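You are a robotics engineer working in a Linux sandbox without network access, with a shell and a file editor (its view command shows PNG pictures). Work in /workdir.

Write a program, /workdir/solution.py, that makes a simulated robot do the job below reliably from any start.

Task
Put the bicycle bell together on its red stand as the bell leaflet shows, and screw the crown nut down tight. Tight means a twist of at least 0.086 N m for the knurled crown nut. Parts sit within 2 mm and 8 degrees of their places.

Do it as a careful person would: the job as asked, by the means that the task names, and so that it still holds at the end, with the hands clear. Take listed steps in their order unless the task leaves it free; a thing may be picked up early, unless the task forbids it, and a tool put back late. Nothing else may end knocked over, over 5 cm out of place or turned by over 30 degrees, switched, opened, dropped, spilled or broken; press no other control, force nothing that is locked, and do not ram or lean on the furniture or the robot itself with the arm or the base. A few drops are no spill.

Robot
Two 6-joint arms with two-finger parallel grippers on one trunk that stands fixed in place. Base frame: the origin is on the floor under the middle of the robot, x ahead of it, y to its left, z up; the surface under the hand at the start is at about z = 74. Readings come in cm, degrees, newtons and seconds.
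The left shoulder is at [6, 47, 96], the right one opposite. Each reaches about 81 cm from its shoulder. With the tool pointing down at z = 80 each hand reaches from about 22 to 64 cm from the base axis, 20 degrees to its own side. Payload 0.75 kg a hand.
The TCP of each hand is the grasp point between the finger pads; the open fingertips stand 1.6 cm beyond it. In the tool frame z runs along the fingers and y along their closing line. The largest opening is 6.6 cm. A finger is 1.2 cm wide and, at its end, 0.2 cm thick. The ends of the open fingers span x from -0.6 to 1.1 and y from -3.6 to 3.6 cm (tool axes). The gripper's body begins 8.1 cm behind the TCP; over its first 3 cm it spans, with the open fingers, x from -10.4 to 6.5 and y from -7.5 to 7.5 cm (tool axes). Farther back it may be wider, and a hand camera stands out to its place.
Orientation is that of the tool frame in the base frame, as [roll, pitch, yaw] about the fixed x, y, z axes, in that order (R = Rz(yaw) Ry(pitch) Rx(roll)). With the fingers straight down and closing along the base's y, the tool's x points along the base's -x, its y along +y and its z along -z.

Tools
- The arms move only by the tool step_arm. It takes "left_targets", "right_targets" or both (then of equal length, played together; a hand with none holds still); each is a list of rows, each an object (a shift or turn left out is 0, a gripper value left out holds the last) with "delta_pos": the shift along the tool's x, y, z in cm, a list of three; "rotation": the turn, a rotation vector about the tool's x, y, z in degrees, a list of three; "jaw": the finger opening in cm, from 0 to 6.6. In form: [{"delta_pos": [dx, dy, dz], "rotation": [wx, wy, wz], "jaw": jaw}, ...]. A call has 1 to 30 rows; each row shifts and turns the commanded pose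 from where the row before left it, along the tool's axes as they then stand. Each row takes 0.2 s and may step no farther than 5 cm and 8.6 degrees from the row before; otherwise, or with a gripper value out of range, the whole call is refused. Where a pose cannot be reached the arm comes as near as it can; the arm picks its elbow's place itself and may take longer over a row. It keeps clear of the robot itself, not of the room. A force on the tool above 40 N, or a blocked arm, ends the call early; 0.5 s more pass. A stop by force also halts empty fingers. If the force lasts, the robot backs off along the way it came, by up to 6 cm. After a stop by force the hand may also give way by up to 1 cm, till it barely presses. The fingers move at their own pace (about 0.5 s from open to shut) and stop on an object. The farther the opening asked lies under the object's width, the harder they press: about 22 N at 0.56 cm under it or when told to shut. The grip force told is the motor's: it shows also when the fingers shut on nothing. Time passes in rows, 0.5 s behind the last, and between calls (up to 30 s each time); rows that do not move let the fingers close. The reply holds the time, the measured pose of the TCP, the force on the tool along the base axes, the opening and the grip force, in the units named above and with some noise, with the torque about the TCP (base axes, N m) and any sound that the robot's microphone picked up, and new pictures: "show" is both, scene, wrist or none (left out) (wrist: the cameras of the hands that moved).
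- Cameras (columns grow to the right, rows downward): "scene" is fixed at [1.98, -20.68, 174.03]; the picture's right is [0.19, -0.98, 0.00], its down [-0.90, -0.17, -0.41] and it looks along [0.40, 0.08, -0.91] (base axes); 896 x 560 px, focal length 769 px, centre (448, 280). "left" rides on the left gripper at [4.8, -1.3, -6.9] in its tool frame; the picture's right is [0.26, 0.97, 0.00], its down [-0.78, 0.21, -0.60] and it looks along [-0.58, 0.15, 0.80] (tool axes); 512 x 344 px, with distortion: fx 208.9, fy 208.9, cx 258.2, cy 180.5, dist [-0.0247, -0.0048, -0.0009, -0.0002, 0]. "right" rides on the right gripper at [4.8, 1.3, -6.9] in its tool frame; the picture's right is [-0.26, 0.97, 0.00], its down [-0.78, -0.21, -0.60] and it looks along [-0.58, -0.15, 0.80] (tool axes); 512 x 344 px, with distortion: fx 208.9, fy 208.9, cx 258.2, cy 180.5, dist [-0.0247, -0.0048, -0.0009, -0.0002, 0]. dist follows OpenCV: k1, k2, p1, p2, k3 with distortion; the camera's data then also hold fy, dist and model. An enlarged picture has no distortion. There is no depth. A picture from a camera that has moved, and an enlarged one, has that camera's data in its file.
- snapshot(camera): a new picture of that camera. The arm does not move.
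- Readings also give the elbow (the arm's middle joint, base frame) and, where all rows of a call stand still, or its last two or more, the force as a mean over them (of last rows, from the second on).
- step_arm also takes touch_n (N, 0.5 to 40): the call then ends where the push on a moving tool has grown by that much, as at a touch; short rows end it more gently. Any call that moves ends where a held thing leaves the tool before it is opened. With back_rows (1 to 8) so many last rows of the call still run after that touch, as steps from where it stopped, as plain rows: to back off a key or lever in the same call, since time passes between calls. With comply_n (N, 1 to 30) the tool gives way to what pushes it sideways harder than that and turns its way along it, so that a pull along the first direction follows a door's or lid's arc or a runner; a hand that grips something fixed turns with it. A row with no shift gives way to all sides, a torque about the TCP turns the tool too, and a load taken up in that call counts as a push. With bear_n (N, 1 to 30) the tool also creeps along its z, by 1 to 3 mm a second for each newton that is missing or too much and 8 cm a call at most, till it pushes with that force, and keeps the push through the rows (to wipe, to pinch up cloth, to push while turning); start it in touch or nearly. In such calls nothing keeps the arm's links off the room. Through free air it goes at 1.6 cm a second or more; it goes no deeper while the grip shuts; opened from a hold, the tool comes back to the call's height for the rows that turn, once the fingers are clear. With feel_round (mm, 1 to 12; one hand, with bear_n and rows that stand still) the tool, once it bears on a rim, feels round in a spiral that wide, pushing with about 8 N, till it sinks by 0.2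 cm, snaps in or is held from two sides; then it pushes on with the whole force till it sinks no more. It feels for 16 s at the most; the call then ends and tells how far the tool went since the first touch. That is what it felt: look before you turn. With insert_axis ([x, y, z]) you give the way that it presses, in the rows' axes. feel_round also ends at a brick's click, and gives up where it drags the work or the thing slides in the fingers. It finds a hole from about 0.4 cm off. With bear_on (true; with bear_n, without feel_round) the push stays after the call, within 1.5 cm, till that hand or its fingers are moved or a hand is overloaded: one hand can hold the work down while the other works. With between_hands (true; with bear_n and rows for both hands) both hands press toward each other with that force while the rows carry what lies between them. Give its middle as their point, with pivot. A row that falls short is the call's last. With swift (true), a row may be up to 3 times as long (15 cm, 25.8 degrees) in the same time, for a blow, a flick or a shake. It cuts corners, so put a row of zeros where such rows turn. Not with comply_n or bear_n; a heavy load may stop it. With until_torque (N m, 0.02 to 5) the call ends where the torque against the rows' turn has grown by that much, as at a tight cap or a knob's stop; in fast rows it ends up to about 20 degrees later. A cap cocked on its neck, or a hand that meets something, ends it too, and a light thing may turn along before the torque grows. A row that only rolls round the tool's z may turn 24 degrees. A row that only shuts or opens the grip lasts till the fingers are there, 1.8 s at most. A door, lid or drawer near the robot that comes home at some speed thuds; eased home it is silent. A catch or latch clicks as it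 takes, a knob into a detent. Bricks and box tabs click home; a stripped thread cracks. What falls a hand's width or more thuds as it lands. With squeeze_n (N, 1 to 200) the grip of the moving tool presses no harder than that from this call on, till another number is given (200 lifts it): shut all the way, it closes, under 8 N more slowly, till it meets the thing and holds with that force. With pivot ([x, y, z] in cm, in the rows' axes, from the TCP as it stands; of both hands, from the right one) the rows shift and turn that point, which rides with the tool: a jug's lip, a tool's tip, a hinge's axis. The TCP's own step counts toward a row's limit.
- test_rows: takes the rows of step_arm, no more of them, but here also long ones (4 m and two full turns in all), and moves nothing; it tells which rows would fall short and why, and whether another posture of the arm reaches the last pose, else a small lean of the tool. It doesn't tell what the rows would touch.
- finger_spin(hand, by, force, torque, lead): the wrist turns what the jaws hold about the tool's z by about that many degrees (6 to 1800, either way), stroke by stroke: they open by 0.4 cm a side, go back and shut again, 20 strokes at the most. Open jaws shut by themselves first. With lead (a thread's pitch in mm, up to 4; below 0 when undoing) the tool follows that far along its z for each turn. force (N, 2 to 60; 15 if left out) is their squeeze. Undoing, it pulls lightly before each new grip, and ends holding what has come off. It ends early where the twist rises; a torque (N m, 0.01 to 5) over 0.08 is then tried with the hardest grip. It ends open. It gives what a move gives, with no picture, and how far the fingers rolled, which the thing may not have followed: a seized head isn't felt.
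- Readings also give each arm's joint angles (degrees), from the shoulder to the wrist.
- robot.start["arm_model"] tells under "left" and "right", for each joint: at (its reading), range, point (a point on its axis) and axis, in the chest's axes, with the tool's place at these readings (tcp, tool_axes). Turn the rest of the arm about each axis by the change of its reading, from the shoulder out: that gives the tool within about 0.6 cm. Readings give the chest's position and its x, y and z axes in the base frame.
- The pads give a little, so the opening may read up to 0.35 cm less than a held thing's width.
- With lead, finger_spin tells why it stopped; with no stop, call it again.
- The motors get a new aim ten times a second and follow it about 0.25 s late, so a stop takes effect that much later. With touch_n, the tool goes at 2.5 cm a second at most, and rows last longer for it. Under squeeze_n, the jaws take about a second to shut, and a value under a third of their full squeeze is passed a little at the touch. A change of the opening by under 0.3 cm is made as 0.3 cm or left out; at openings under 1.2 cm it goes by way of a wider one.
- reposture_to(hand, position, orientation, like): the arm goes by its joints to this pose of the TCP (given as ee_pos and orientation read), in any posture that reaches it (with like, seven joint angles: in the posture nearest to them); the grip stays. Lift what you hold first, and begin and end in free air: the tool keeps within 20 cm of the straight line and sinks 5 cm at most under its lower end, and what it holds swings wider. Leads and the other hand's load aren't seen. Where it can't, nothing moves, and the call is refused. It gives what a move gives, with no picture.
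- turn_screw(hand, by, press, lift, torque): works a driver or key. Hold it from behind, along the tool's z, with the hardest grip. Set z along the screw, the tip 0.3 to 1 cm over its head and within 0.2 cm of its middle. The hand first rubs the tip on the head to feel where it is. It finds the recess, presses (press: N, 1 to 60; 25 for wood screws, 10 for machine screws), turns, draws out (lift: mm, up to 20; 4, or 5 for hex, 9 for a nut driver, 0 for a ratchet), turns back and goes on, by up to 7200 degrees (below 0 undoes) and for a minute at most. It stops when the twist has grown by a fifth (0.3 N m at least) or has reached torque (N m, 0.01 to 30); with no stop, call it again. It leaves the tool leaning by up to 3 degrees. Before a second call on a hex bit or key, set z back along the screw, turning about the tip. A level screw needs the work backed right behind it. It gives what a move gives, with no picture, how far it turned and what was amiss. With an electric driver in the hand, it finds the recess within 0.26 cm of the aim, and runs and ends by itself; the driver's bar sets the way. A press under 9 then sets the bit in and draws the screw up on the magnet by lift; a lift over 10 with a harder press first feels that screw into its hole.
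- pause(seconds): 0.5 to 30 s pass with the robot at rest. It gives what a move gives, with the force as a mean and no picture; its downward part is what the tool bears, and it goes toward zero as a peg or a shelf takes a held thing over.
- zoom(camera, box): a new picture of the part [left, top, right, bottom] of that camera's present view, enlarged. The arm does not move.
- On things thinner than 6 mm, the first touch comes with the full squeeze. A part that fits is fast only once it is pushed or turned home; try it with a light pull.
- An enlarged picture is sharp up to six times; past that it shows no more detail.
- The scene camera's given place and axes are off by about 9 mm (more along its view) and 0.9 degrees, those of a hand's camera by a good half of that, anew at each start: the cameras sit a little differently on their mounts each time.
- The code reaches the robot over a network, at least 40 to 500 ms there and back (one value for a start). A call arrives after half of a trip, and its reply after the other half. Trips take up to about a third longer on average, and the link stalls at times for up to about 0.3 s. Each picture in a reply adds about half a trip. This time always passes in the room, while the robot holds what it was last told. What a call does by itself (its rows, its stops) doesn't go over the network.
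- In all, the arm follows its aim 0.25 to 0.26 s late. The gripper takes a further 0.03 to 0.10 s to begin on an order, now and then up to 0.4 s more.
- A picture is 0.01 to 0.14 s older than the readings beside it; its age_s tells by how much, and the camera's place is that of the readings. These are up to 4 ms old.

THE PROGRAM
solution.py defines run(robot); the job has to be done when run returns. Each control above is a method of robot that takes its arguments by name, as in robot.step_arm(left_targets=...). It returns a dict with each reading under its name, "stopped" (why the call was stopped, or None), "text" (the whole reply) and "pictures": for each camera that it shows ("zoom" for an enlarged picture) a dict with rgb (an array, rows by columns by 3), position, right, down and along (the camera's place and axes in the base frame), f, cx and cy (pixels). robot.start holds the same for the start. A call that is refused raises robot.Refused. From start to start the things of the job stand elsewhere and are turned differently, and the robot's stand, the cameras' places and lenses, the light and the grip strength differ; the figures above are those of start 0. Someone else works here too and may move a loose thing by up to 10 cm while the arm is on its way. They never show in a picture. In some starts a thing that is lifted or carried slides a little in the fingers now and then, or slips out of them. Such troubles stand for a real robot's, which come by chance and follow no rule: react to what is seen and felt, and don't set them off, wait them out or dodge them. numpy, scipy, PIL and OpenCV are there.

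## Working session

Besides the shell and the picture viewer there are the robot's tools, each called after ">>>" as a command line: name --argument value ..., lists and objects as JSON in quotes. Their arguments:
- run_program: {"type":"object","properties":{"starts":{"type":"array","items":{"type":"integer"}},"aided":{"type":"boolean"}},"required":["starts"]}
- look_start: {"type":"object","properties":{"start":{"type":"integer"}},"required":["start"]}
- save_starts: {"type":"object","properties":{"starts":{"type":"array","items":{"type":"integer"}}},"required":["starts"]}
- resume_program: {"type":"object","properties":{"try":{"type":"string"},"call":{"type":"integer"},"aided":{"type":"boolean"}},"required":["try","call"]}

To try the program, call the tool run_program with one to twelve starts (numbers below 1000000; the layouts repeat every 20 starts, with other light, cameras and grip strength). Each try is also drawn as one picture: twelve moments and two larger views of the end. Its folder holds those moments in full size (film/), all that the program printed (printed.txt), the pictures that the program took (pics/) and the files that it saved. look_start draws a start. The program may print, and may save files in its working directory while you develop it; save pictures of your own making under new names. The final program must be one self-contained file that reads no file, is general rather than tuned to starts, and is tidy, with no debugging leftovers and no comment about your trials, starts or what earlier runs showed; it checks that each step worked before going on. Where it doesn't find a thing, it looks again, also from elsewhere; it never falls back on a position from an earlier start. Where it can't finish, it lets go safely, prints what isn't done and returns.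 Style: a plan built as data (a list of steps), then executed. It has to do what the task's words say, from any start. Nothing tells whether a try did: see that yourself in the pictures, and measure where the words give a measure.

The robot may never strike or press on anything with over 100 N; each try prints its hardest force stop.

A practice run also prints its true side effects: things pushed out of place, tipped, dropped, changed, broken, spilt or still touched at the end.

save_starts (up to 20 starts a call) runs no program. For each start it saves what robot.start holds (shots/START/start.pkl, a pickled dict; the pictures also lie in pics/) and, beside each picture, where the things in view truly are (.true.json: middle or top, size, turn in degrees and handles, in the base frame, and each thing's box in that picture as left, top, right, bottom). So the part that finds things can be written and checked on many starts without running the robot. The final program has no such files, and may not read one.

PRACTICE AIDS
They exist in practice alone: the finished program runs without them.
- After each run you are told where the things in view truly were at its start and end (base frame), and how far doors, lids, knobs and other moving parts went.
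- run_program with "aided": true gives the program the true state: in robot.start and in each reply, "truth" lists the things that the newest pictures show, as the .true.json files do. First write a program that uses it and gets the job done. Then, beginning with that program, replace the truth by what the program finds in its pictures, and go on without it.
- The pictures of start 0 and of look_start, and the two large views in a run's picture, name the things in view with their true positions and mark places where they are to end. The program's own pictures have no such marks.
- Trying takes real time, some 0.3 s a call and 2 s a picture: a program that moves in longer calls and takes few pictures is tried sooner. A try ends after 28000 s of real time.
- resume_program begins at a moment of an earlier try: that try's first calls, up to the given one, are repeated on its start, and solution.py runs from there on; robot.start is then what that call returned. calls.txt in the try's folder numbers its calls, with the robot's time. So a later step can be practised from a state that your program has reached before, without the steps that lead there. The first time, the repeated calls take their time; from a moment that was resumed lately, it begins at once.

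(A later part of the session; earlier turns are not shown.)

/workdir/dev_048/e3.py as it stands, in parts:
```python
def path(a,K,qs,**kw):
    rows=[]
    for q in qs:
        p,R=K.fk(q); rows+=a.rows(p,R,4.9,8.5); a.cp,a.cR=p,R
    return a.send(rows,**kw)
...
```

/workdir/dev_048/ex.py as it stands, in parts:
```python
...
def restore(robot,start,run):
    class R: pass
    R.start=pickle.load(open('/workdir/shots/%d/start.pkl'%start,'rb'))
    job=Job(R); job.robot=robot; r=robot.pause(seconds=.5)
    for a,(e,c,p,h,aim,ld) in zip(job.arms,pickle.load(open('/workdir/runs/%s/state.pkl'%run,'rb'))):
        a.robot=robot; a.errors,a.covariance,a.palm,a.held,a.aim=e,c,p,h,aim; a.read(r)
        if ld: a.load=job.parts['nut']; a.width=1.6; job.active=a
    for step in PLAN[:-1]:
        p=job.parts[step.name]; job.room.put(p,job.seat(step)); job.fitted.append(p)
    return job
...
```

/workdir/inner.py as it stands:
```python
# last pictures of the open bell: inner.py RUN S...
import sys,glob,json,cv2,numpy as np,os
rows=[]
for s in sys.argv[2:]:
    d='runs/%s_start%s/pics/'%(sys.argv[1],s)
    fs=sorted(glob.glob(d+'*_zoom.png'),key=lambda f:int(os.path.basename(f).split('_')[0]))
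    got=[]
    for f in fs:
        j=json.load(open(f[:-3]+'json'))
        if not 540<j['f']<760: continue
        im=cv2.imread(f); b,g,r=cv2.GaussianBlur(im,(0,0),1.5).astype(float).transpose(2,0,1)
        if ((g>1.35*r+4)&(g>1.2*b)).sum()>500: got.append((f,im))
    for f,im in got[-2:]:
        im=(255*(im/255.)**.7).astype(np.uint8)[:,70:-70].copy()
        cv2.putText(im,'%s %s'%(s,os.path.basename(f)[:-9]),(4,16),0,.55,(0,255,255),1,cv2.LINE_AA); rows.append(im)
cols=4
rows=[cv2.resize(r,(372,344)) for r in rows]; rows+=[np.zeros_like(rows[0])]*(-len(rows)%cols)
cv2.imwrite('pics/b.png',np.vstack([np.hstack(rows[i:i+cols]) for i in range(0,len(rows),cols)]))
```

View /workdir/pics/c.png

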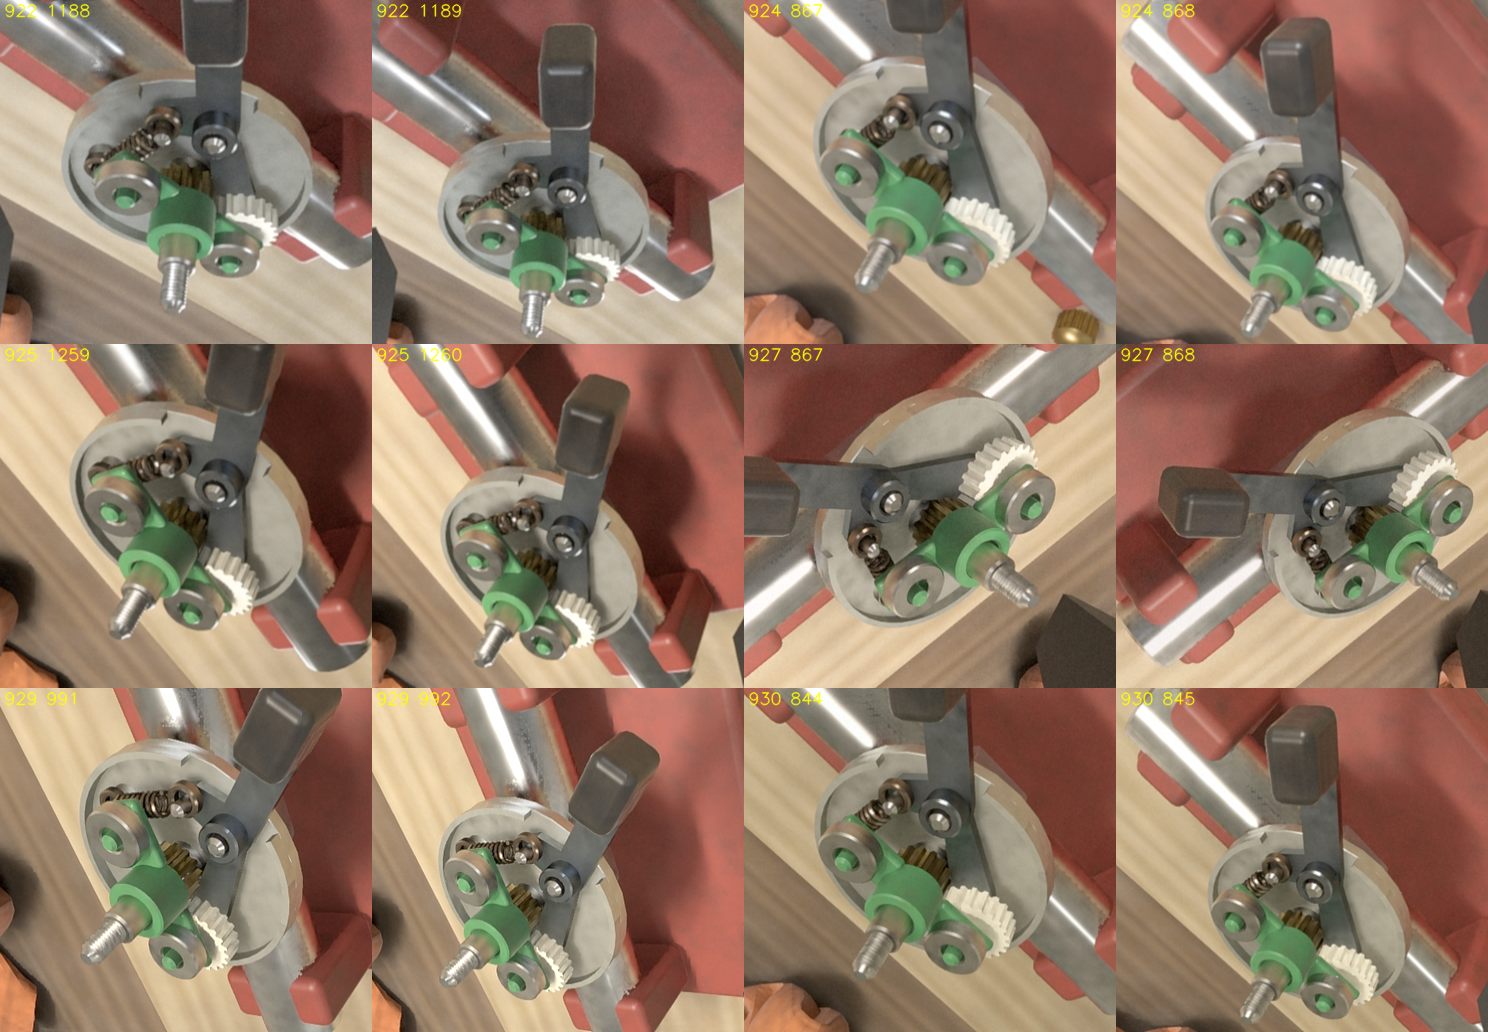

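View /workdir/pics/b.png

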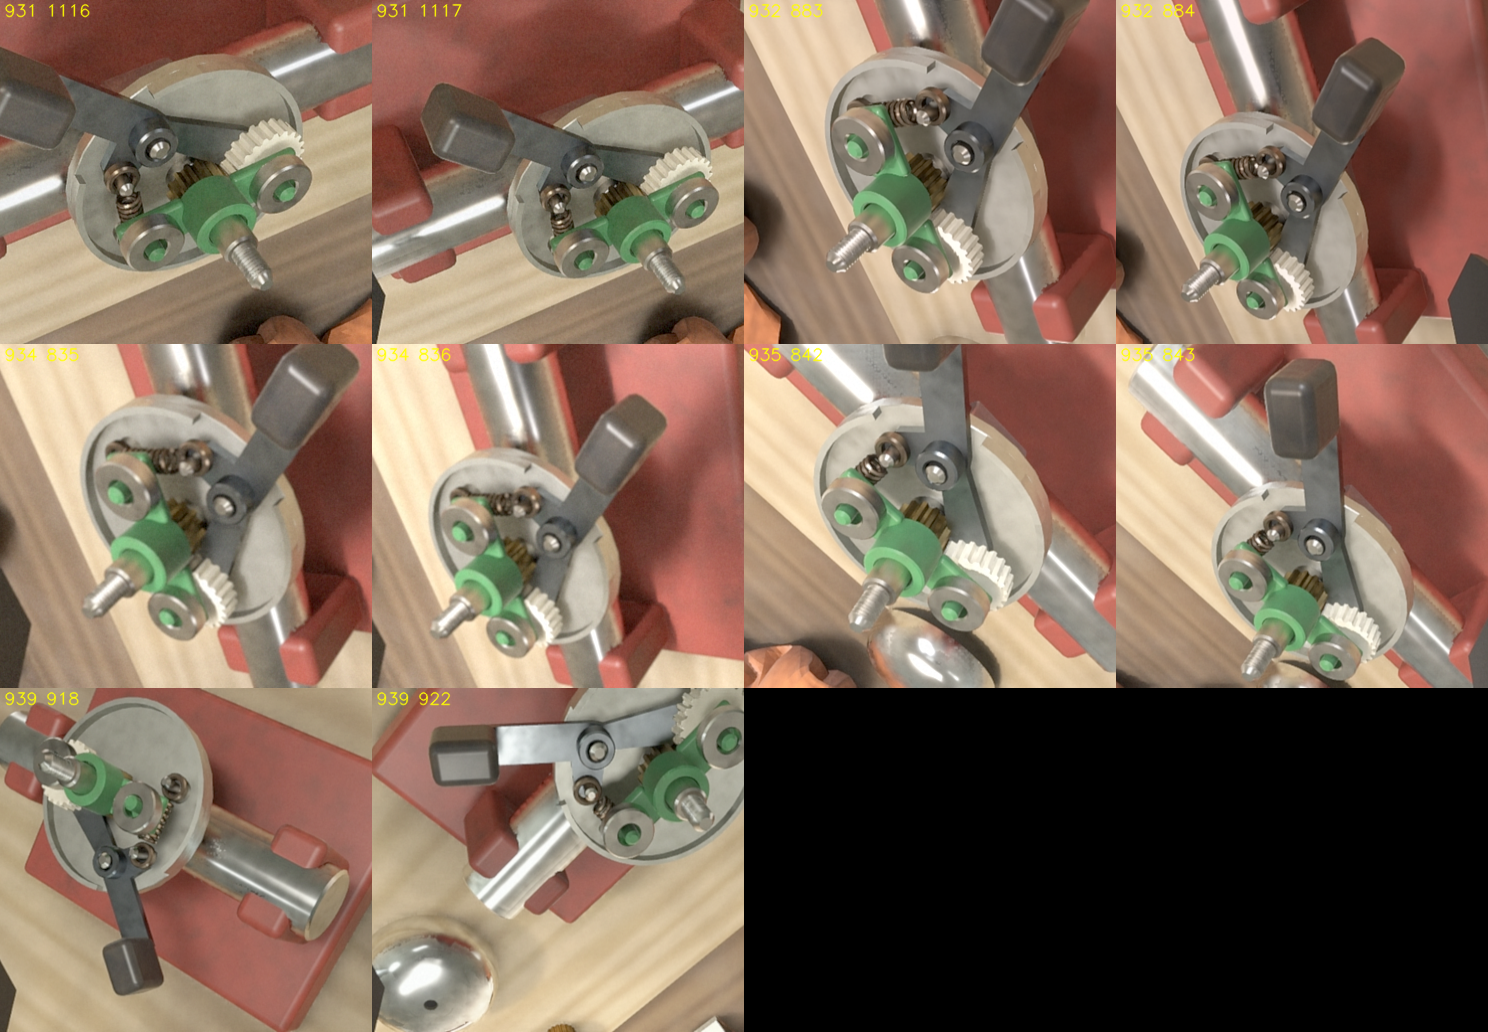

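>>> run_program --starts '[920,921,923,926,928,933,937,938,949,956]' --aided false

```text
start 920: the program ran to its end; ended at 2091 s after 1322 calls; force stops 0; side effects: none; picture: runs/049_start920/film.png
truly, at the start (base frame, cm): thumb lever middle [50.6, -33.3, 74.7], turned 52.0 degrees; return spring middle [45.7, -14.9, 75.2], turned -16.0 degrees; white gear middle [35.5, 7.5, 75.9], turned -90.0 degrees; brass pinion middle [35.5, 15.0, 76.0], turned -90.0 degrees; green rotor middle [43.5, 8.5, 76.2], turned -90.0 degrees; striker ring middle [43.8, 16.0, 75.9], turned -90.0 degrees; striker ring middle [50.6, 16.0, 75.9], turned -90.0 degrees; chrome dome middle [53.1, 0.6, 76.0], turned -5.0 degrees; knurled crown nut middle [51.4, 9.5, 75.5], turned -136.0 degrees; bell stand middle [44.0, -4.0, 79.7], turned -90.0 degrees; bell board middle [43.0, -4.0, 75.1], turned -90.0 degrees
truly, at the end (base frame, cm): thumb lever middle [41.4, -5.3, 81.8], turned -92.0 degrees; return spring middle [43.8, -5.7, 81.6], turned -179.0 degrees; white gear middle [43.8, -2.5, 81.5], turned -42.0 degrees; brass pinion middle [43.9, -4.0, 81.7], turned 30.0 degrees; green rotor middle [43.9, -4.0, 82.5], turned -89.0 degrees; striker ring middle [43.9, -2.4, 82.5], turned -41.0 degrees; chrome dome middle [44.0, -4.0, 82.7], turned 14.0 degrees; knurled crown nut middle [43.9, -4.0, 84.4], turned 120.0 degrees; cage nut middle [54.0, -56.5, 76.1], turned -90.0 degrees; cage nut middle [54.0, -63.0, 76.1], turned -90.0 degrees; dust shield middle [60.5, -56.5, 75.9], turned -90.0 degrees; dust shield middle [60.5, -63.0, 75.9], turned -90.0 degrees
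The bell is put together and its nut is tight.

start 921: the program ran to its end; ended at 2222 s after 1240 calls; force stops 0; side effects: none; picture: runs/049_start921/film.png
truly, at the start (base frame, cm): thumb lever middle [33.0, -8.2, 75.6], turned 31.0 degrees; return spring middle [33.9, 8.1, 75.2], turned -58.0 degrees; white gear middle [35.5, 12.5, 75.9], turned -90.0 degrees; brass pinion middle [35.5, 20.0, 76.0], turned -90.0 degrees; green rotor middle [43.5, 13.5, 76.2], turned -90.0 degrees; striker ring middle [43.8, 21.0, 75.9], turned -90.0 degrees; striker ring middle [50.6, 21.0, 75.9], turned -90.0 degrees; chrome dome middle [44.9, -13.0, 76.0], turned 166.0 degrees; knurled crown nut middle [34.7, -16.4, 75.5], turned -27.0 degrees; bell stand middle [44.0, 1.0, 79.7], turned -90.0 degrees; bell board middle [43.0, 1.0, 75.1], turned -90.0 degrees; bell leaflet middle [70.0, -26.5, 87.3], turned -90.0 degrees; folded orange t-shirt middle [72.5, 29.2, 77.1], turned -89.0 degrees; orange t-shirt middle [73.7, 6.6, 76.6], its own corners (two of the hem, then the upper outer ends) [[71.4, 12.1, 74.6], [76.1, 9.5, 74.2], [70.3, 5.6, 74.1], [88.3, 6.7, 74.7]], the middle of its top edge [77.5, 2.6, 74.2], 20% lying open; cage nut middle [54.0, -51.5, 76.1], turned -90.0 degrees
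truly, at the end (base frame, cm): thumb lever middle [41.4, -0.2, 81.8], turned -89.0 degrees; return spring middle [43.8, -0.5, 81.7], turned -180.0 degrees; white gear middle [43.8, 2.6, 81.5], turned 8.0 degrees; brass pinion middle [43.9, 1.2, 81.7], turned 13.0 degrees; green rotor middle [43.9, 1.2, 82.5], turned -88.0 degrees; striker ring middle [43.9, 2.7, 82.5], turned -45.0 degrees; striker ring middle [44.0, -0.3, 82.5], turned 135.0 degrees; chrome dome middle [43.9, 1.2, 82.7], turned 120.0 degrees; knurled crown nut middle [43.9, 1.1, 84.4], turned 106.0 degrees; cage nut middle [54.0, -51.5, 76.1], turned -90.0 degrees; cage nut middle [54.0, -58.0, 76.1], turned -90.0 degrees; worn pulley middle [55.0, -65.5, 76.1], turned -90.0 degrees; dust shield middle [60.5, -51.5, 75.9], turned -90.0 degrees; dust shield middle [60.5, -58.0, 75.9], turned -90.0 degrees
The bell is put together and its nut is tight.

start 923: the program ran to its end; ended at 2039 s after 1202 calls; force stops 0; side effects: none; picture: runs/049_start923/film.png
truly, at the start (base frame, cm): thumb lever middle [48.8, 6.9, 75.6], turned 120.0 degrees; return spring middle [26.8, 6.9, 75.2], turned -1.0 degrees; white gear middle [30.5, 17.5, 75.9], turned -90.0 degrees; brass pinion middle [30.5, 25.0, 76.0], turned -90.0 degrees; green rotor middle [38.5, 18.5, 76.2], turned -90.0 degrees; striker ring middle [38.8, 26.0, 75.9], turned -90.0 degrees; striker ring middle [45.6, 26.0, 75.9], turned -90.0 degrees; chrome dome middle [38.6, -17.7, 76.0], turned -110.0 degrees; knurled crown nut middle [31.1, 0.7, 75.5], turned 13.0 degrees; bell stand middle [39.0, 6.0, 79.7], turned -90.0 degrees; bell board middle [38.0, 6.0, 75.1], turned -90.0 degrees; bell leaflet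 middle [65.0, -21.5, 87.3], turned -90.0 degrees; folded orange t-shirt middle [67.5, 34.2, 77.1], turned -89.0 degrees; folded orange t-shirt middle [68.0, 34.8, 75.0], turned -91.0 degrees; orange t-shirt middle [68.7, 11.5, 76.6], its own corners (two of the hem, then the upper outer ends) [[66.4, 17.0, 74.6], [71.1, 14.5, 74.2], [65.3, 10.6, 74.1], [83.3, 11.7, 74.7]], the middle of its top edge [72.5, 7.6, 74.2], 20% lying open
truly, at the end (base frame, cm): thumb lever middle [36.4, 4.7, 81.8], turned -89.0 degrees; brass pinion middle [38.9, 6.1, 81.7], turned 96.0 degrees; green rotor middle [38.9, 6.1, 82.5], turned -89.0 degrees; striker ring middle [38.9, 7.6, 82.5], turned -45.0 degrees; striker ring middle [39.0, 4.6, 82.5], turned -1.0 degrees; chrome dome middle [38.9, 6.1, 82.7], turned 85.0 degrees; knurled crown nut middle [38.9, 6.1, 84.4], turned -85.0 degrees; cage nut middle [49.0, -46.5, 76.1], turned -90.0 degrees; cage nut middle [49.0, -53.0, 76.1], turned -90.0 degrees; worn pulley middle [50.0, -60.5, 76.1], turned -90.0 degrees; dust shield middle [55.5, -46.5, 75.9], turned -90.0 degrees; dust shield middle [55.5, -53.0, 75.9], turned -90.0 degrees; pulley middle [50.5, -69.0, 76.1], turned -90.0 degrees; dust shield middle [62.0, -46.5, 75.9], turned -90.0 degrees; dust shield middle [62.0, -53.0, 75.9], turned -90.0 degrees; derailleur stand middle [61.5, -65.5, 79.6], turned -90.0 degrees
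The bell is put together and its nut is tight.

start 926: the program ran to its end; ended at 2274 s after 1484 calls; force stops 0; side effects: none; picture: runs/049_start926/film.png
truly, at the start (base frame, cm): thumb lever middle [36.1, -9.9, 75.6], turned 171.0 degrees; return spring middle [36.6, 14.6, 75.2], turned -149.0 degrees; white gear middle [40.5, 17.5, 75.9], turned -90.0 degrees; brass pinion middle [40.5, 25.0, 76.0], turned -90.0 degrees; green rotor middle [48.5, 18.5, 76.2], turned -90.0 degrees; striker ring middle [48.8, 26.0, 75.9], turned -90.0 degrees; striker ring middle [55.6, 26.0, 75.9], turned -90.0 degrees; chrome dome middle [55.3, -26.7, 75.1], turned 36.0 degrees; knurled crown nut middle [49.2, -12.9, 75.5], turned 58.0 degrees; bell stand middle [49.0, 6.0, 79.7], turned -90.0 degrees; bell board middle [48.0, 6.0, 75.1], turned -90.0 degrees
truly, at the end (base frame, cm): thumb lever middle [46.3, 4.8, 81.8], turned -88.0 degrees; return spring middle [48.8, 4.5, 81.7], turned -180.0 degrees; white gear middle [48.7, 7.7, 81.5], turned 8.0 degrees; brass pinion middle [48.9, 6.2, 81.7], turned 91.0 degrees; green rotor middle [48.8, 6.2, 82.5], turned -90.0 degrees; striker ring middle [48.9, 7.7, 82.5], turned -42.0 degrees; striker ring middle [48.8, 4.7, 82.5], turned 117.0 degrees; chrome dome middle [48.9, 6.2, 82.7], turned -31.0 degrees; knurled crown nut middle [48.8, 6.2, 84.4], turned -51.0 degrees; cage nut middle [59.0, -46.5, 76.1], turned -90.0 degrees; cage nut middle [59.0, -53.0, 76.1], turned -90.0 degrees; worn pulley middle [60.0, -60.5, 76.1], turned -90.0 degrees
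Setback (fit the spring): the spring is not where it was expected
The bell is put together and its nut is tight.

start 928: the program ran to its end; ended at 1929 s after 1240 calls; force stops 0; side effects: none; picture: runs/049_start928/film.png
truly, at the start (base frame, cm): thumb lever middle [44.8, -24.6, 74.7], turned 74.0 degrees; return spring middle [39.6, -16.2, 75.2], turned 34.0 degrees; white gear middle [35.5, 17.5, 75.9], turned -90.0 degrees; brass pinion middle [35.5, 25.0, 76.0], turned -90.0 degrees; green rotor middle [43.5, 18.5, 76.2], turned -90.0 degrees; striker ring middle [43.8, 26.0, 75.9], turned -90.0 degrees; striker ring middle [50.6, 26.0, 75.9], turned -90.0 degrees; chrome dome middle [54.6, 6.7, 76.0], turned 164.0 degrees; knurled crown nut middle [51.2, -14.2, 75.5], turned 30.0 degrees; bell stand middle [44.0, 6.0, 79.7], turned -90.0 degrees; bell board middle [43.0, 6.0, 75.1], turned -90.0 degrees; bell leaflet middle [70.0, -21.5, 87.3], turned -90.0 degrees
truly, at the end (base frame, cm): thumb lever middle [41.4, 4.8, 81.8], turned -91.0 degrees; return spring middle [43.8, 4.4, 81.6], turned -179.0 degrees; white gear middle [43.8, 7.6, 81.5], turned 7.0 degrees; brass pinion middle [43.9, 6.1, 81.7], turned 58.0 degrees; green rotor middle [43.9, 6.1, 82.5], turned -91.0 degrees; striker ring middle [43.9, 7.6, 82.5], turned -45.0 degrees; striker ring middle [43.9, 4.7, 82.5], turned -1.0 degrees; chrome dome middle [43.9, 6.1, 82.7], turned 151.0 degrees; knurled crown nut middle [43.9, 6.1, 84.4], turned -86.0 degrees; cage nut middle [54.0, -46.5, 76.1], turned -90.0 degrees; cage nut middle [54.0, -53.0, 76.1], turned -90.0 degrees; worn pulley middle [55.0, -60.5, 76.1], turned -90.0 degrees; dust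 shield middle [60.5, -46.5, 75.9], turned -90.0 degrees; dust shield middle [60.5, -53.0, 75.9], turned -90.0 degrees; pulley middle [55.5, -69.0, 76.1], turned -90.0 degrees
The bell is put together and its nut is tight.

start 933: the program ran to its end; ended at 2460 s after 1342 calls; force stops 0; side effects: none; picture: runs/049_start933/film.png
truly, at the start (base frame, cm): thumb lever middle [33.0, -22.5, 75.6], turned -177.0 degrees; return spring middle [28.9, -0.2, 75.2], turned -128.0 degrees; white gear middle [30.5, 12.5, 75.9], turned -90.0 degrees; brass pinion middle [30.5, 20.0, 76.0], turned -90.0 degrees; green rotor middle [38.5, 13.5, 76.2], turned -90.0 degrees; striker ring middle [38.8, 21.0, 75.9], turned -90.0 degrees; striker ring middle [45.6, 21.0, 75.9], turned -90.0 degrees; chrome dome middle [45.6, -19.0, 76.0], turned -109.0 degrees; knurled crown nut middle [48.8, -5.0, 75.5], turned 161.0 degrees; bell stand middle [39.0, 1.0, 79.7], turned -90.0 degrees; bell board middle [38.0, 1.0, 75.1], turned -90.0 degrees; bell leaflet middle [65.0, -26.5, 87.3], turned -90.0 degrees; orange t-shirt middle [68.7, 6.5, 76.6], its own corners (two of the hem, then the upper outer ends) [[66.4, 12.0, 74.6], [71.1, 9.5, 74.2], [65.3, 5.6, 74.1], [83.3, 6.7, 74.7]], the middle of its top edge [72.5, 2.6, 74.2], 20% lying open; cage nut middle [49.0, -51.5, 76.1], turned -90.0 degrees
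truly, at the end (base frame, cm): thumb lever middle [36.5, -0.2, 81.8], turned -89.0 degrees; return spring middle [38.9, -0.6, 81.7], turned 0.0 degrees; white gear middle [38.9, 2.6, 81.5], turned 23.0 degrees; brass pinion middle [39.0, 1.1, 81.7], turned 63.0 degrees; green rotor middle [38.9, 1.1, 82.5], turned -91.0 degrees; striker ring middle [39.0, 2.5, 82.5], turned -45.0 degrees; striker ring middle [38.9, -0.4, 82.5], turned 0.0 degrees; chrome dome middle [38.9, 1.1, 82.7], turned 39.0 degrees; knurled crown nut middle [39.0, 1.1, 84.4], turned 91.0 degrees; cage nut middle [49.0, -51.5, 76.1], turned -90.0 degrees; cage nut middle [49.0, -58.0, 76.1], turned -90.0 degrees; dust shield middle [55.5, -51.5, 75.9], turned -90.0 degrees; worn pulley middle [50.0, -65.5, 76.1], turned -90.0 degrees; dust shield middle [55.5, -58.0, 75.9], turned -90.0 degrees; dust shield middle [62.0, -51.5, 75.9], turned -90.0 degrees; dust shield middle [62.0, -58.0, 75.9], turned -90.0 degrees
The bell is put together and its nut is tight.

start 937: the program ran to its end; ended at 1990 s after 1235 calls; force stops 0; side effects: none; picture: runs/049_start937/film.png
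truly, at the start (base frame, cm): thumb lever middle [47.0, -18.4, 74.5], turned 36.0 degrees; return spring middle [37.7, 1.1, 75.2], turned -159.0 degrees; white gear middle [35.5, 22.5, 75.9], turned -90.0 degrees; brass pinion middle [35.5, 30.0, 76.0], turned -90.0 degrees; green rotor middle [43.5, 23.5, 76.2], turned -90.0 degrees; striker ring middle [43.8, 31.0, 75.9], turned -90.0 degrees; striker ring middle [50.6, 31.0, 75.9], turned -90.0 degrees; chrome dome middle [33.1, 7.4, 76.0], turned -59.0 degrees; knurled crown nut middle [52.5, 11.4, 75.5], turned -52.0 degrees; bell stand middle [44.0, 11.0, 79.7], turned -90.0 degrees; bell board middle [43.0, 11.0, 75.1], turned -90.0 degrees
truly, at the end (base frame, cm): thumb lever middle [41.4, 9.8, 81.8], turned -90.0 degrees; return spring middle [43.8, 9.4, 81.7], turned 2.0 degrees; white gear middle [43.9, 12.6, 81.5], turned -9.0 degrees; brass pinion middle [44.0, 11.1, 81.7], turned 36.0 degrees; green rotor middle [44.0, 11.1, 82.5], turned -90.0 degrees; striker ring middle [44.0, 12.6, 82.5], turned -45.0 degrees; striker ring middle [44.0, 9.6, 82.5], turned 0.0 degrees; chrome dome middle [43.9, 11.1, 82.7], turned 134.0 degrees; knurled crown nut middle [44.0, 11.1, 84.4], turned -74.0 degrees; cage nut middle [54.0, -48.0, 76.1], turned -90.0 degrees; cage nut middle [54.0, -41.5, 76.1], turned -90.0 degrees; worn pulley middle [55.0, -55.5, 76.1], turned -90.0 degrees; pulley middle [55.5, -64.0, 76.1], turned -90.0 degrees; dust shield middle [60.5, -48.0, 75.9], turned -90.0 degrees; dust shield middle [60.5, -41.5, 75.9], turned -90.0 degrees; pulley middle [55.5, -72.0, 76.1], turned -90.0 degrees
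The bell is put together and its nut is tight.

start 938: the program ran to its end; ended at 2075 s after 1200 calls; force stops 0; side effects: none; picture: runs/049_start938/film.png
truly, at the start (base frame, cm): thumb lever middle [51.2, -30.6, 75.6], turned -171.0 degrees; return spring middle [46.6, -10.7, 75.2], turned 149.0 degrees; white gear middle [30.5, 2.5, 75.9], turned -90.0 degrees; brass pinion middle [30.5, 10.0, 76.0], turned -90.0 degrees; green rotor middle [38.5, 3.5, 76.2], turned -90.0 degrees; striker ring middle [38.8, 11.0, 75.9], turned -90.0 degrees; striker ring middle [45.6, 11.0, 75.9], turned -90.0 degrees; chrome dome middle [27.7, -3.8, 76.0], turned 98.0 degrees; knurled crown nut middle [50.2, -6.7, 75.5], turned -42.0 degrees; bell stand middle [39.0, -9.0, 79.7], turned -90.0 degrees; bell board middle [38.0, -9.0, 75.1], turned -90.0 degrees; folded orange t-shirt middle [67.5, 19.2, 77.1], turned -89.0 degrees; folded orange t-shirt middle [68.0, 19.9, 75.0], turned -91.0 degrees
truly, at the end (base frame, cm): thumb lever middle [36.4, -10.4, 81.8], turned -89.0 degrees; return spring middle [38.9, -10.7, 81.7], turned -179.0 degrees; white gear middle [38.8, -7.5, 81.5], turned -108.0 degrees; brass pinion middle [38.9, -9.1, 81.7], turned -66.0 degrees; green rotor middle [38.9, -9.1, 82.5], turned -91.0 degrees; striker ring middle [38.9, -7.5, 82.5], turned -46.0 degrees; striker ring middle [38.9, -10.6, 82.5], turned 157.0 degrees; chrome dome middle [38.9, -9.0, 82.7], turned -139.0 degrees; knurled crown nut middle [38.9, -9.0, 84.4], turned -159.0 degrees; cage nut middle [49.0, -61.5, 76.1], turned -90.0 degrees; cage nut middle [49.0, -68.0, 76.1], turned -90.0 degrees; dust shield middle [55.5, -61.5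, 75.9], turned -90.0 degrees; bell leaflet middle [65.0, -36.5, 87.3], turned -90.0 degrees; dust shield middle [55.5, -68.0, 75.9], turned -90.0 degrees; dust shield middle [62.0, -61.5, 75.9], turned -90.0 degrees
The bell is put together and its nut is tight.

start 949: the program ran to its end; ended at 3157 s after 1688 calls; force stops 0; side effects: none; picture: runs/049_start949/film.png
truly, at the start (base frame, cm): thumb lever middle [41.9, 15.3, 75.6], turned 164.0 degrees; return spring middle [29.2, -6.6, 74.3], turned 100.0 degrees; white gear middle [35.5, 7.5, 75.9], turned -90.0 degrees; brass pinion middle [35.5, 15.0, 76.0], turned -90.0 degrees; green rotor middle [43.5, 8.5, 76.2], turned -90.0 degrees; striker ring middle [43.8, 16.0, 75.9], turned -90.0 degrees; striker ring middle [50.6, 16.0, 75.9], turned -90.0 degrees; chrome dome middle [44.3, -16.4, 76.0], turned -107.0 degrees; knurled crown nut middle [28.8, -13.2, 74.6], turned 167.0 degrees; bell stand middle [44.0, -4.0, 79.7], turned -90.0 degrees; bell board middle [43.0, -4.0, 75.1], turned -90.0 degrees; folded orange t-shirt middle [72.5, 24.2, 77.1], turned -89.0 degrees; folded orange t-shirt middle [73.0, 24.9, 75.0], turned -91.0 degrees
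truly, at the end (base frame, cm): thumb lever middle [41.4, -5.4, 81.8], turned -91.0 degrees; green rotor middle [43.9, -4.1, 82.5], turned -91.0 degrees; striker ring middle [43.9, -2.7, 82.5], turned -47.0 degrees; striker ring middle [43.8, -5.7, 82.5], turned 157.0 degrees; chrome dome middle [43.9, -4.1, 82.7], turned 102.0 degrees; knurled crown nut middle [43.9, -4.1, 84.4], turned 111.0 degrees; cage nut middle [54.0, -56.5, 76.1], turned -90.0 degrees; cage nut middle [54.0, -63.0, 76.1], turned -90.0 degrees; dust shield middle [60.5, -56.5, 75.9], turned -90.0 degrees; worn pulley middle [55.0, -70.5, 76.1], turned -90.0 degrees; dust shield middle [60.5, -63.0, 75.9], turned -90.0 degrees
Setback (fit the spring): the spring does not come to lie upright
Setback (fit the spring): the spring is not where it was expected
The bell is put together and its nut is tight.

start 956: the program ran to its end; ended at 3456 s after 2035 calls; force stops 0; side effects: none; picture: runs/049_start956/film.png
truly, at the start (base frame, cm): thumb lever middle [43.5, -25.6, 75.5], turned -2.0 degrees; return spring middle [52.3, -26.1, 74.3], turned -144.0 degrees; white gear middle [40.5, 12.5, 75.9], turned -90.0 degrees; brass pinion middle [40.5, 20.0, 76.0], turned -90.0 degrees; green rotor middle [48.5, 13.5, 76.2], turned -90.0 degrees; striker ring middle [48.8, 21.0, 75.9], turned -90.0 degrees; striker ring middle [55.6, 21.0, 75.9], turned -90.0 degrees; chrome dome middle [36.1, 6.0, 76.0], turned -169.0 degrees; knurled crown nut middle [36.8, -16.9, 75.5], turned -153.0 degrees; bell stand middle [49.0, 1.0, 79.7], turned -90.0 degrees; bell board middle [48.0, 1.0, 75.1], turned -90.0 degrees
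truly, at the end (base frame, cm): thumb lever middle [46.4, -0.3, 81.8], turned -87.0 degrees; return spring middle [48.9, -0.6, 81.7], turned 180.0 degrees; white gear middle [48.8, 2.6, 81.5], turned -9.0 degrees; brass pinion middle [48.9, 1.1, 81.7], turned 11.0 degrees; green rotor middle [48.9, 1.1, 82.5], turned -40.0 degrees; striker ring middle [47.8, 2.0, 82.5], turned -77.0 degrees; striker ring middle [50.1, 0.2, 82.5], turned 134.0 degrees; chrome dome middle [48.9, 1.1, 82.7], turned 56.0 degrees; knurled crown nut middle [48.9, 1.1, 84.4], turned 60.0 degrees; cage nut middle [59.0, -51.5, 76.1], turned -90.0 degrees; cage nut middle [59.0, -58.0, 76.1], turned -90.0 degrees; worn pulley middle [60.0, -65.5, 76.1], turned -90.0 degrees
Setback (fit the lever): the lever lies badly in the fingers
Setback (fit the lever): the lever is not where it was expected
Setback (fit the spring): the fingers missed the spring
The bell is put together and its nut is tight.
```

```bash
cd /workdir && cat > seq.py <<'E'
# pictures of a stripped run by call number: seq.py RUN_startS first last [cols] [w] [step]
import sys,glob,json,cv2,numpy as np,os
d='runs/%s/'%sys.argv[1]; a,b=int(sys.argv[2]),int(sys.argv[3]); cols=int(sys.argv[4]) if len(sys.argv)>4 else 5; w=int(sys.argv[5]) if len(sys.argv)>5 else 300; st=int(sys.argv[6]) if len(sys.argv)>6 else 1
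T={int(l.split()[0]):l.split()[1] for l in open(d+'calls.txt') if l.split()[0].isdigit()}
fs=sorted((int(os.path.basename(f).split('_')[0]),f) for f in glob.glob(d+'pics/*_zoom.png'))
ims=[]
for n,f in [x for x in fs if a<=x[0]<=b][::st]:
    im=cv2.imread(f); im=(255*(im/255.)**.7).astype(np.uint8); im=cv2.resize(im,(w,w*344//512),interpolation=cv2.INTER_AREA)
    cv2.putText(im,'%d t%s'%(n,T.get(n)),(4,14),0,.45,(0,255,255),1,cv2.LINE_AA); ims.append(im)
print(len(ims)); ims+=[np.zeros_like(ims[0])]*(-len(ims)%cols)
cv2.imwrite('pics/b.png',np.vstack([np.hstack(ims[i:i+cols]) for i in range(0,len(ims),cols)]))
E
python3 inner.py 049 956; cp pics/b.png pics/c.png; ls runs/049_start956/pics | grep png | sed 's/_zoom.png//' | sort -n | tail -90 | tr '\n' ' '
```

```text
1391 1395 1396 1406 1407 1428 1429 1440 1441 1445 1446 1451 1455 1473 1479 1480 1491 1492 1515 1516 1531 1532 1536 1537 1541 1545 1572 1573 1579 1583 1599 1600 1605 1609 1631 1632 1636 1637 1642 1647 1658 1664 1665 1673 1674 1692 1693 1702 1703 1710 1714 1725 1731 1732 1739 1740 1757 1758 1765 1766 1777 1778 1805 1806 1844 1845 1865 1866 1882 1883 1898 1899 1917 1918 1935 1936 1962 1963 1983 1984 2004 2005 2031 2032 2051 2052 2068 2069 2087 2088 
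```

View /workdir/pics/c.png

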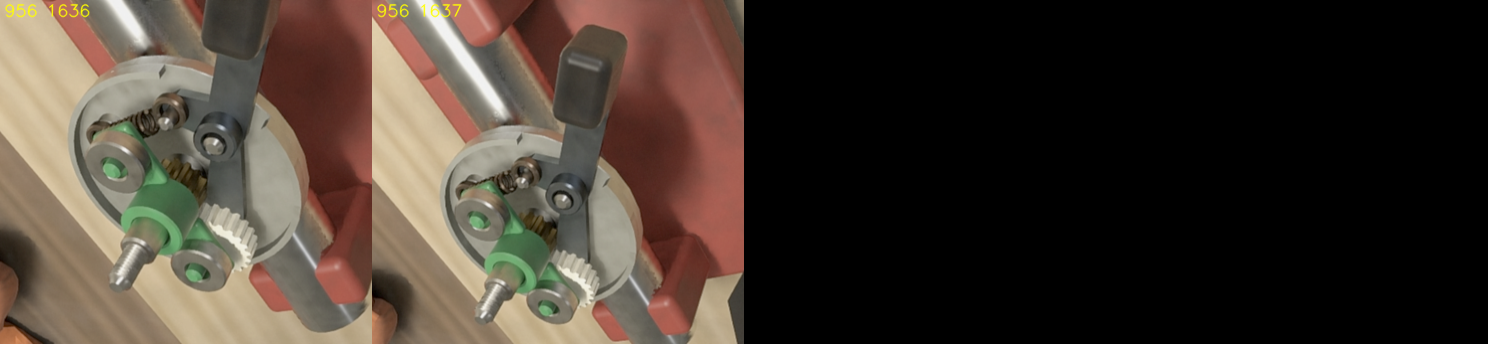

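```bash
cd /workdir && python3 seq.py 049_start956 1640 1810 5 300; sed -n '1575,1790p' runs/049_start956/calls.txt | awk '{printf "%s:%s:%s ", $1,$2,substr($4,1,4)}'; ls runs/049_start956/film
```

```text
26
1575:2736.8:repo 1576:2737.9:paus 1577:2738.8:repo 1578:2741.0:paus 1579:2743.0:step 1580:2744.7:paus 1581:2747.4:step 1582:2748.3:repo 1583:2749.4:paus 1584:2749.6:zoom 1585:2757.3:step 1586:2763.9:step 1587:2766.2:step 1588:2767.1:repo 1589:2768.2:paus 1590:2768.6:zoom 1591:2769.9:zoom 1592:2771.4:paus 1593:2772.3:repo 1594:2773.5:paus 1595:2774.3:repo 1596:2776.5:paus 1597:2778.7:paus 1598:2780.8:paus 1599:2780.9:zoom 1600:2782.3:zoom 1601:2783.8:paus 1602:2784.7:repo 1603:2786.9:paus 1604:2789.0:paus 1605:2791.2:paus 1606:2793.3:paus 1607:2795.5:paus 1608:2797.6:paus 1609:2799.8:paus 1610:2801.9:paus 1611:2804.1:paus 1612:2806.2:paus 1613:2808.4:paus 1614:2810.6:paus 1615:2812.7:paus 1616:2813.6:repo 1617:2815.8:paus 1618:2816.0:zoom 1619:2817.3:zoom 1620:2818.8:paus 1621:2819.7:repo 1622:2820.8:paus 1623:2822.3:step 1624:2825.2:step 1625:2829.3:step 1626:2830.2:repo 1627:2831.4:paus 1628:2831.6:zoom 1629:2833.1:zoom 1630:2840.5:step 1631:2841.4:repo 1632:2842.6:paus 1633:2847.5:step 1634:2848.4:repo 1635:2849.6:paus 1636:2849.7:zoom 1637:2852.7:step 1638:2853.6:repo 1639:2854.7:paus 1640:2854.9:zoom 1641:2856.3:paus 1642:2857.2:repo 1643:2858.3:paus 1644:2859.2:repo 1645:2861.4:paus 1646:2863.2:step 1647:2865.0:paus 1648:2867.7:step 1649:2868.5:repo 1650:2869.7:paus 1651:2869.8:zoom 1652:2877.0:step 1653:2879.5:step 1654:2880.4:repo 1655:2881.5:paus 1656:2881.7:zoom 1657:2883.1:zoom 1658:2884.5:paus 1659:2885.4:repo 1660:2886.6:paus 1661:2887.4:repo 1662:2889.6:paus 1663:2891.8:paus 1664:2891.9:zoom 1665:2893.4:zoom 1666:2894.8:paus 1667:2895.6:repo 1668:2897.8:paus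 1669:2900.0:paus 1670:2900.9:repo 1671:2903.1:paus 1672:2905.2:paus 1673:2907.4:paus 1674:2908.3:repo 1675:2910.4:paus 1676:2912.6:paus 1677:2914.8:paus 1678:2915.7:repo 1679:2917.9:paus 1680:2920.1:paus 1681:2922.2:paus 1682:2922.4:zoom 1683:2923.8:zoom 1684:2925.2:paus 1685:2927.1:step 1686:2929.5:step 1687:2932.5:step 1688:2933.3:repo 1689:2934.5:paus 1690:2934.7:zoom 1691:2936.2:zoom 1692:2943.2:step 1693:2944.1:repo 1694:2945.2:paus 1695:2951.4:step 1696:2952.2:repo 1697:2953.4:paus 1698:2955.9:step 1699:2956.7:step 1700:2957.6:repo 1701:2958.8:paus 1702:2959.0:zoom 1703:2960.4:zoom 1704:2962.2:paus 1705:2963.1:repo 1706:2965.2:step 1707:2967.8:step 1708:2969.5:step 1709:2970.6:paus 1710:2971.5:repo 1711:2972.7:paus 1712:2973.5:repo 1713:2974.7:paus 1714:2975.6:repo 1715:2976.7:paus 1716:2977.6:repo 1717:2978.8:paus 1718:2979.7:repo 1719:2981.9:paus 1720:2982.7:repo 1721:2984.9:paus 1722:2985.8:repo 1723:2987.9:paus 1724:2990.1:paus 1725:2991.1:repo 1726:2992.6:step 1727:2994.2:step 1728:2995.1:repo 1729:2996.3:paus 1730:2996.5:zoom 1731:2998.0:zoom 1732:2999.8:paus 1733:3000.7:repo 1734:3001.8:paus 1735:3002.7:repo 1736:3004.9:paus 1737:3007.1:paus 1738:3009.2:paus 1739:3010.1:repo 1740:3012.3:paus 1741:3013.2:repo 1742:3015.2:step 1743:3017.9:step 1744:3020.0:step 1745:3022.1:step 1746:3023.7:step 1747:3025.4:step 1748:3027.0:step 1749:3028.2:paus 1750:3029.1:repo 1751:3030.2:paus 1752:3031.1:repo 1753:3032.3:paus 1754:3033.2:repo 1755:3035.3:paus 1756:3036.2:repo 1757:3038.4:paus 1758:3039.3:repo 1759:3041.4:paus 1760:3042.3:repo 1761:3044.4:paus 1762:3045.3:repo 1763:3047.5:paus 1764:3048.9:step 1765:3052.7:step 1766:3053.6:repo 1767:3054.7:paus 1768:3054.9:zoom 1769:3056.4:zoom 1770:3058.2:paus 1771:3059.1:repo 1772:3060.3:paus 1773:3061.2:repo 1774:3063.3:paus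 1775:3064.2:repo 1776:3066.4:paus 1777:3067.2:repo 1778:3069.3:step 1779:3071.8:step 1780:3073.8:step 1781:3075.5:step 1782:3077.3:step 1783:3078.9:step 1784:3081.8:step 1785:3083.2:step 1786:3086.9:step 1787:3087.8:repo 1788:3088.9:paus 1789:3089.1:zoom 1790:3090.6:zoom 00_0s.png
01_82s.png
02_167s.png
03_264s.png
04_573s.png
05_873s.png
06_1192s.png
07_1629s.png
08_2223s.png
09_2597s.png
10_3031s.png
11_3456s.png
```

View /workdir/pics/b.png

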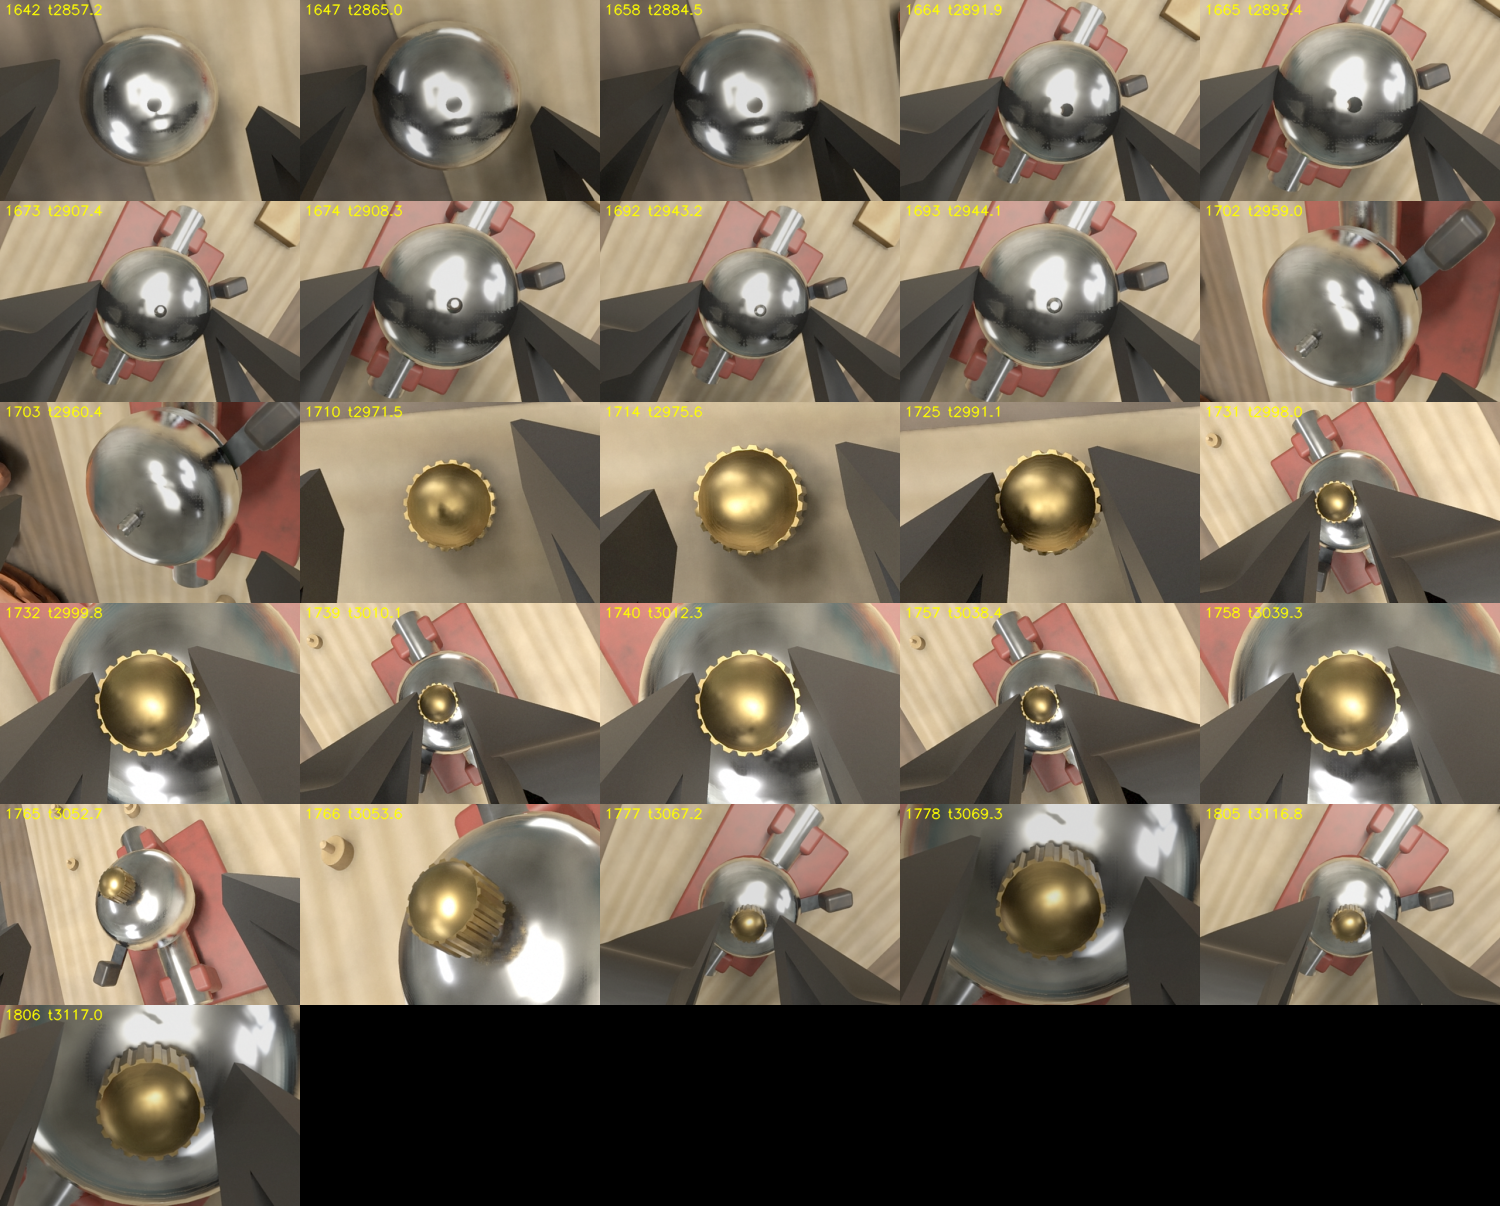

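```bash
cd /workdir && cat > peek.py <<'E'
def run(robot):
    for cam in ('left', 'right', 'scene'):
        for t in robot.snapshot(camera=cam).get('truth', []):
            if any(k in t['name'] for k in ('rotor', 'ring', 'dome', 'crown', 'lever', 'bell stand')):
                print(cam, {k: v for k, v in t.items() if k not in ('box', 'handles')})
E
cp peek.py solution.py
```

```text
(no output)
```

>>> resume_program --try "049_start956" --call 1692 --aided true

```text
start 956: the program ran to its end; ended at 2944 s after 3 calls; force stops 0; side effects: none; picture: runs/050_start956/film.png
truly, at the start (base frame, cm): thumb lever middle [43.5, -25.6, 75.5], turned -2.0 degrees; return spring middle [52.3, -26.1, 74.3], turned -144.0 degrees; white gear middle [40.5, 12.5, 75.9], turned -90.0 degrees; brass pinion middle [40.5, 20.0, 76.0], turned -90.0 degrees; green rotor middle [48.5, 13.5, 76.2], turned -90.0 degrees; striker ring middle [48.8, 21.0, 75.9], turned -90.0 degrees; striker ring middle [55.6, 21.0, 75.9], turned -90.0 degrees; chrome dome middle [36.1, 6.0, 76.0], turned -169.0 degrees; knurled crown nut middle [36.8, -16.9, 75.5], turned -153.0 degrees; bell stand middle [49.0, 1.0, 79.7], turned -90.0 degrees; bell board middle [48.0, 1.0, 75.1], turned -90.0 degrees
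truly, at the end (base frame, cm): thumb lever middle [46.6, -0.4, 81.8], turned -87.0 degrees; chrome dome middle [49.0, 1.0, 82.7], turned 58.0 degrees; knurled crown nut middle [49.0, 1.0, 84.9], turned 90.0 degrees; cage nut middle [59.0, -51.5, 76.1], turned -90.0 degrees; cage nut middle [59.0, -58.0, 76.1], turned -90.0 degrees; worn pulley middle [60.0, -65.5, 76.1], turned -90.0 degrees
left {'name': 'thumb lever', 'centre': [46.6, -0.4, 81.8], 'size': [5.0, 4.6, 1.5], 'yaw': -87.0, 'tilt': 4, 'foot_top_z': [80.8, 82.8]}
left {'name': 'green rotor', 'centre': [49.0, 1.0, 82.5], 'size': [4.1, 1.3, 1.0], 'yaw': -40.0, 'tilt': 0, 'foot_top_z': [82.0, 83.0]}
left {'name': 'striker ring', 'centre': [47.9, 1.9, 82.5], 'size': [1.3, 1.3, 0.4], 'yaw': -77.0, 'tilt': 0, 'foot_top_z': [82.3, 82.7]}
left {'name': 'striker ring', 'centre': [50.2, 0.1, 82.5], 'size': [1.3, 1.3, 0.4], 'yaw': 135.0, 'tilt': 0, 'foot_top_z': [82.3, 82.7]}
left {'name': 'chrome dome', 'centre': [49.0, 1.0, 82.7], 'size': [5.8, 5.8, 2.2], 'yaw': 58.0, 'tilt': 1, 'foot_top_z': [81.6, 83.9]}
left {'name': 'knurled crown nut', 'centre': [49.0, 1.0, 84.9], 'size': [1.6, 1.6, 1.2], 'yaw': 90.0, 'tilt': 0, 'foot_top_z': [84.3, 85.5]}
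right {'name': 'thumb lever', 'centre': [46.6, -0.4, 81.8], 'size': [5.0, 4.6, 1.5], 'yaw': -87.0, 'tilt': 4, 'foot_top_z': [80.8, 82.8]}
right {'name': 'green rotor', 'centre': [49.0, 1.0, 82.5], 'size': [4.1, 1.3, 1.0], 'yaw': -40.0, 'tilt': 0, 'foot_top_z': [82.0, 83.0]}
right {'name': 'striker ring', 'centre': [47.9, 1.9, 82.5], 'size': [1.3, 1.3, 0.4], 'yaw': -77.0, 'tilt': 0, 'foot_top_z': [82.3, 82.7]}
right {'name': 'striker ring', 'centre': [50.2, 0.1, 82.5], 'size': [1.3, 1.3, 0.4], 'yaw': 135.0, 'tilt': 0, 'foot_top_z': [82.3, 82.7]}
right {'name': 'chrome dome', 'centre': [49.0, 1.0, 82.7], 'size': [5.8, 5.8, 2.2], 'yaw': 58.0, 'tilt': 1, 'foot_top_z': [81.6, 83.9]}
right {'name': 'knurled crown nut', 'centre': [49.0, 1.0, 84.9], 'size': [1.6, 1.6, 1.2], 'yaw': 90.0, 'tilt': 0, 'foot_top_z': [84.3, 85.5]}
scene {'name': 'thumb lever', 'centre': [46.6, -0.4, 81.8], 'size': [5.0, 4.6, 1.5], 'yaw': -87.0, 'tilt': 4, 'foot_top_z': [80.8, 82.8]}
scene {'name': 'chrome dome', 'centre': [49.0, 1.0, 82.7], 'size': [5.8, 5.8, 2.2], 'yaw': 58.0, 'tilt': 1, 'foot_top_z': [81.6, 83.9]}
scene {'name': 'knurled crown nut', 'centre': [49.0, 1.0, 84.9], 'size': [1.6, 1.6, 1.2], 'yaw': 90.0, 'tilt': 0, 'foot_top_z': [84.3, 85.5]}
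```

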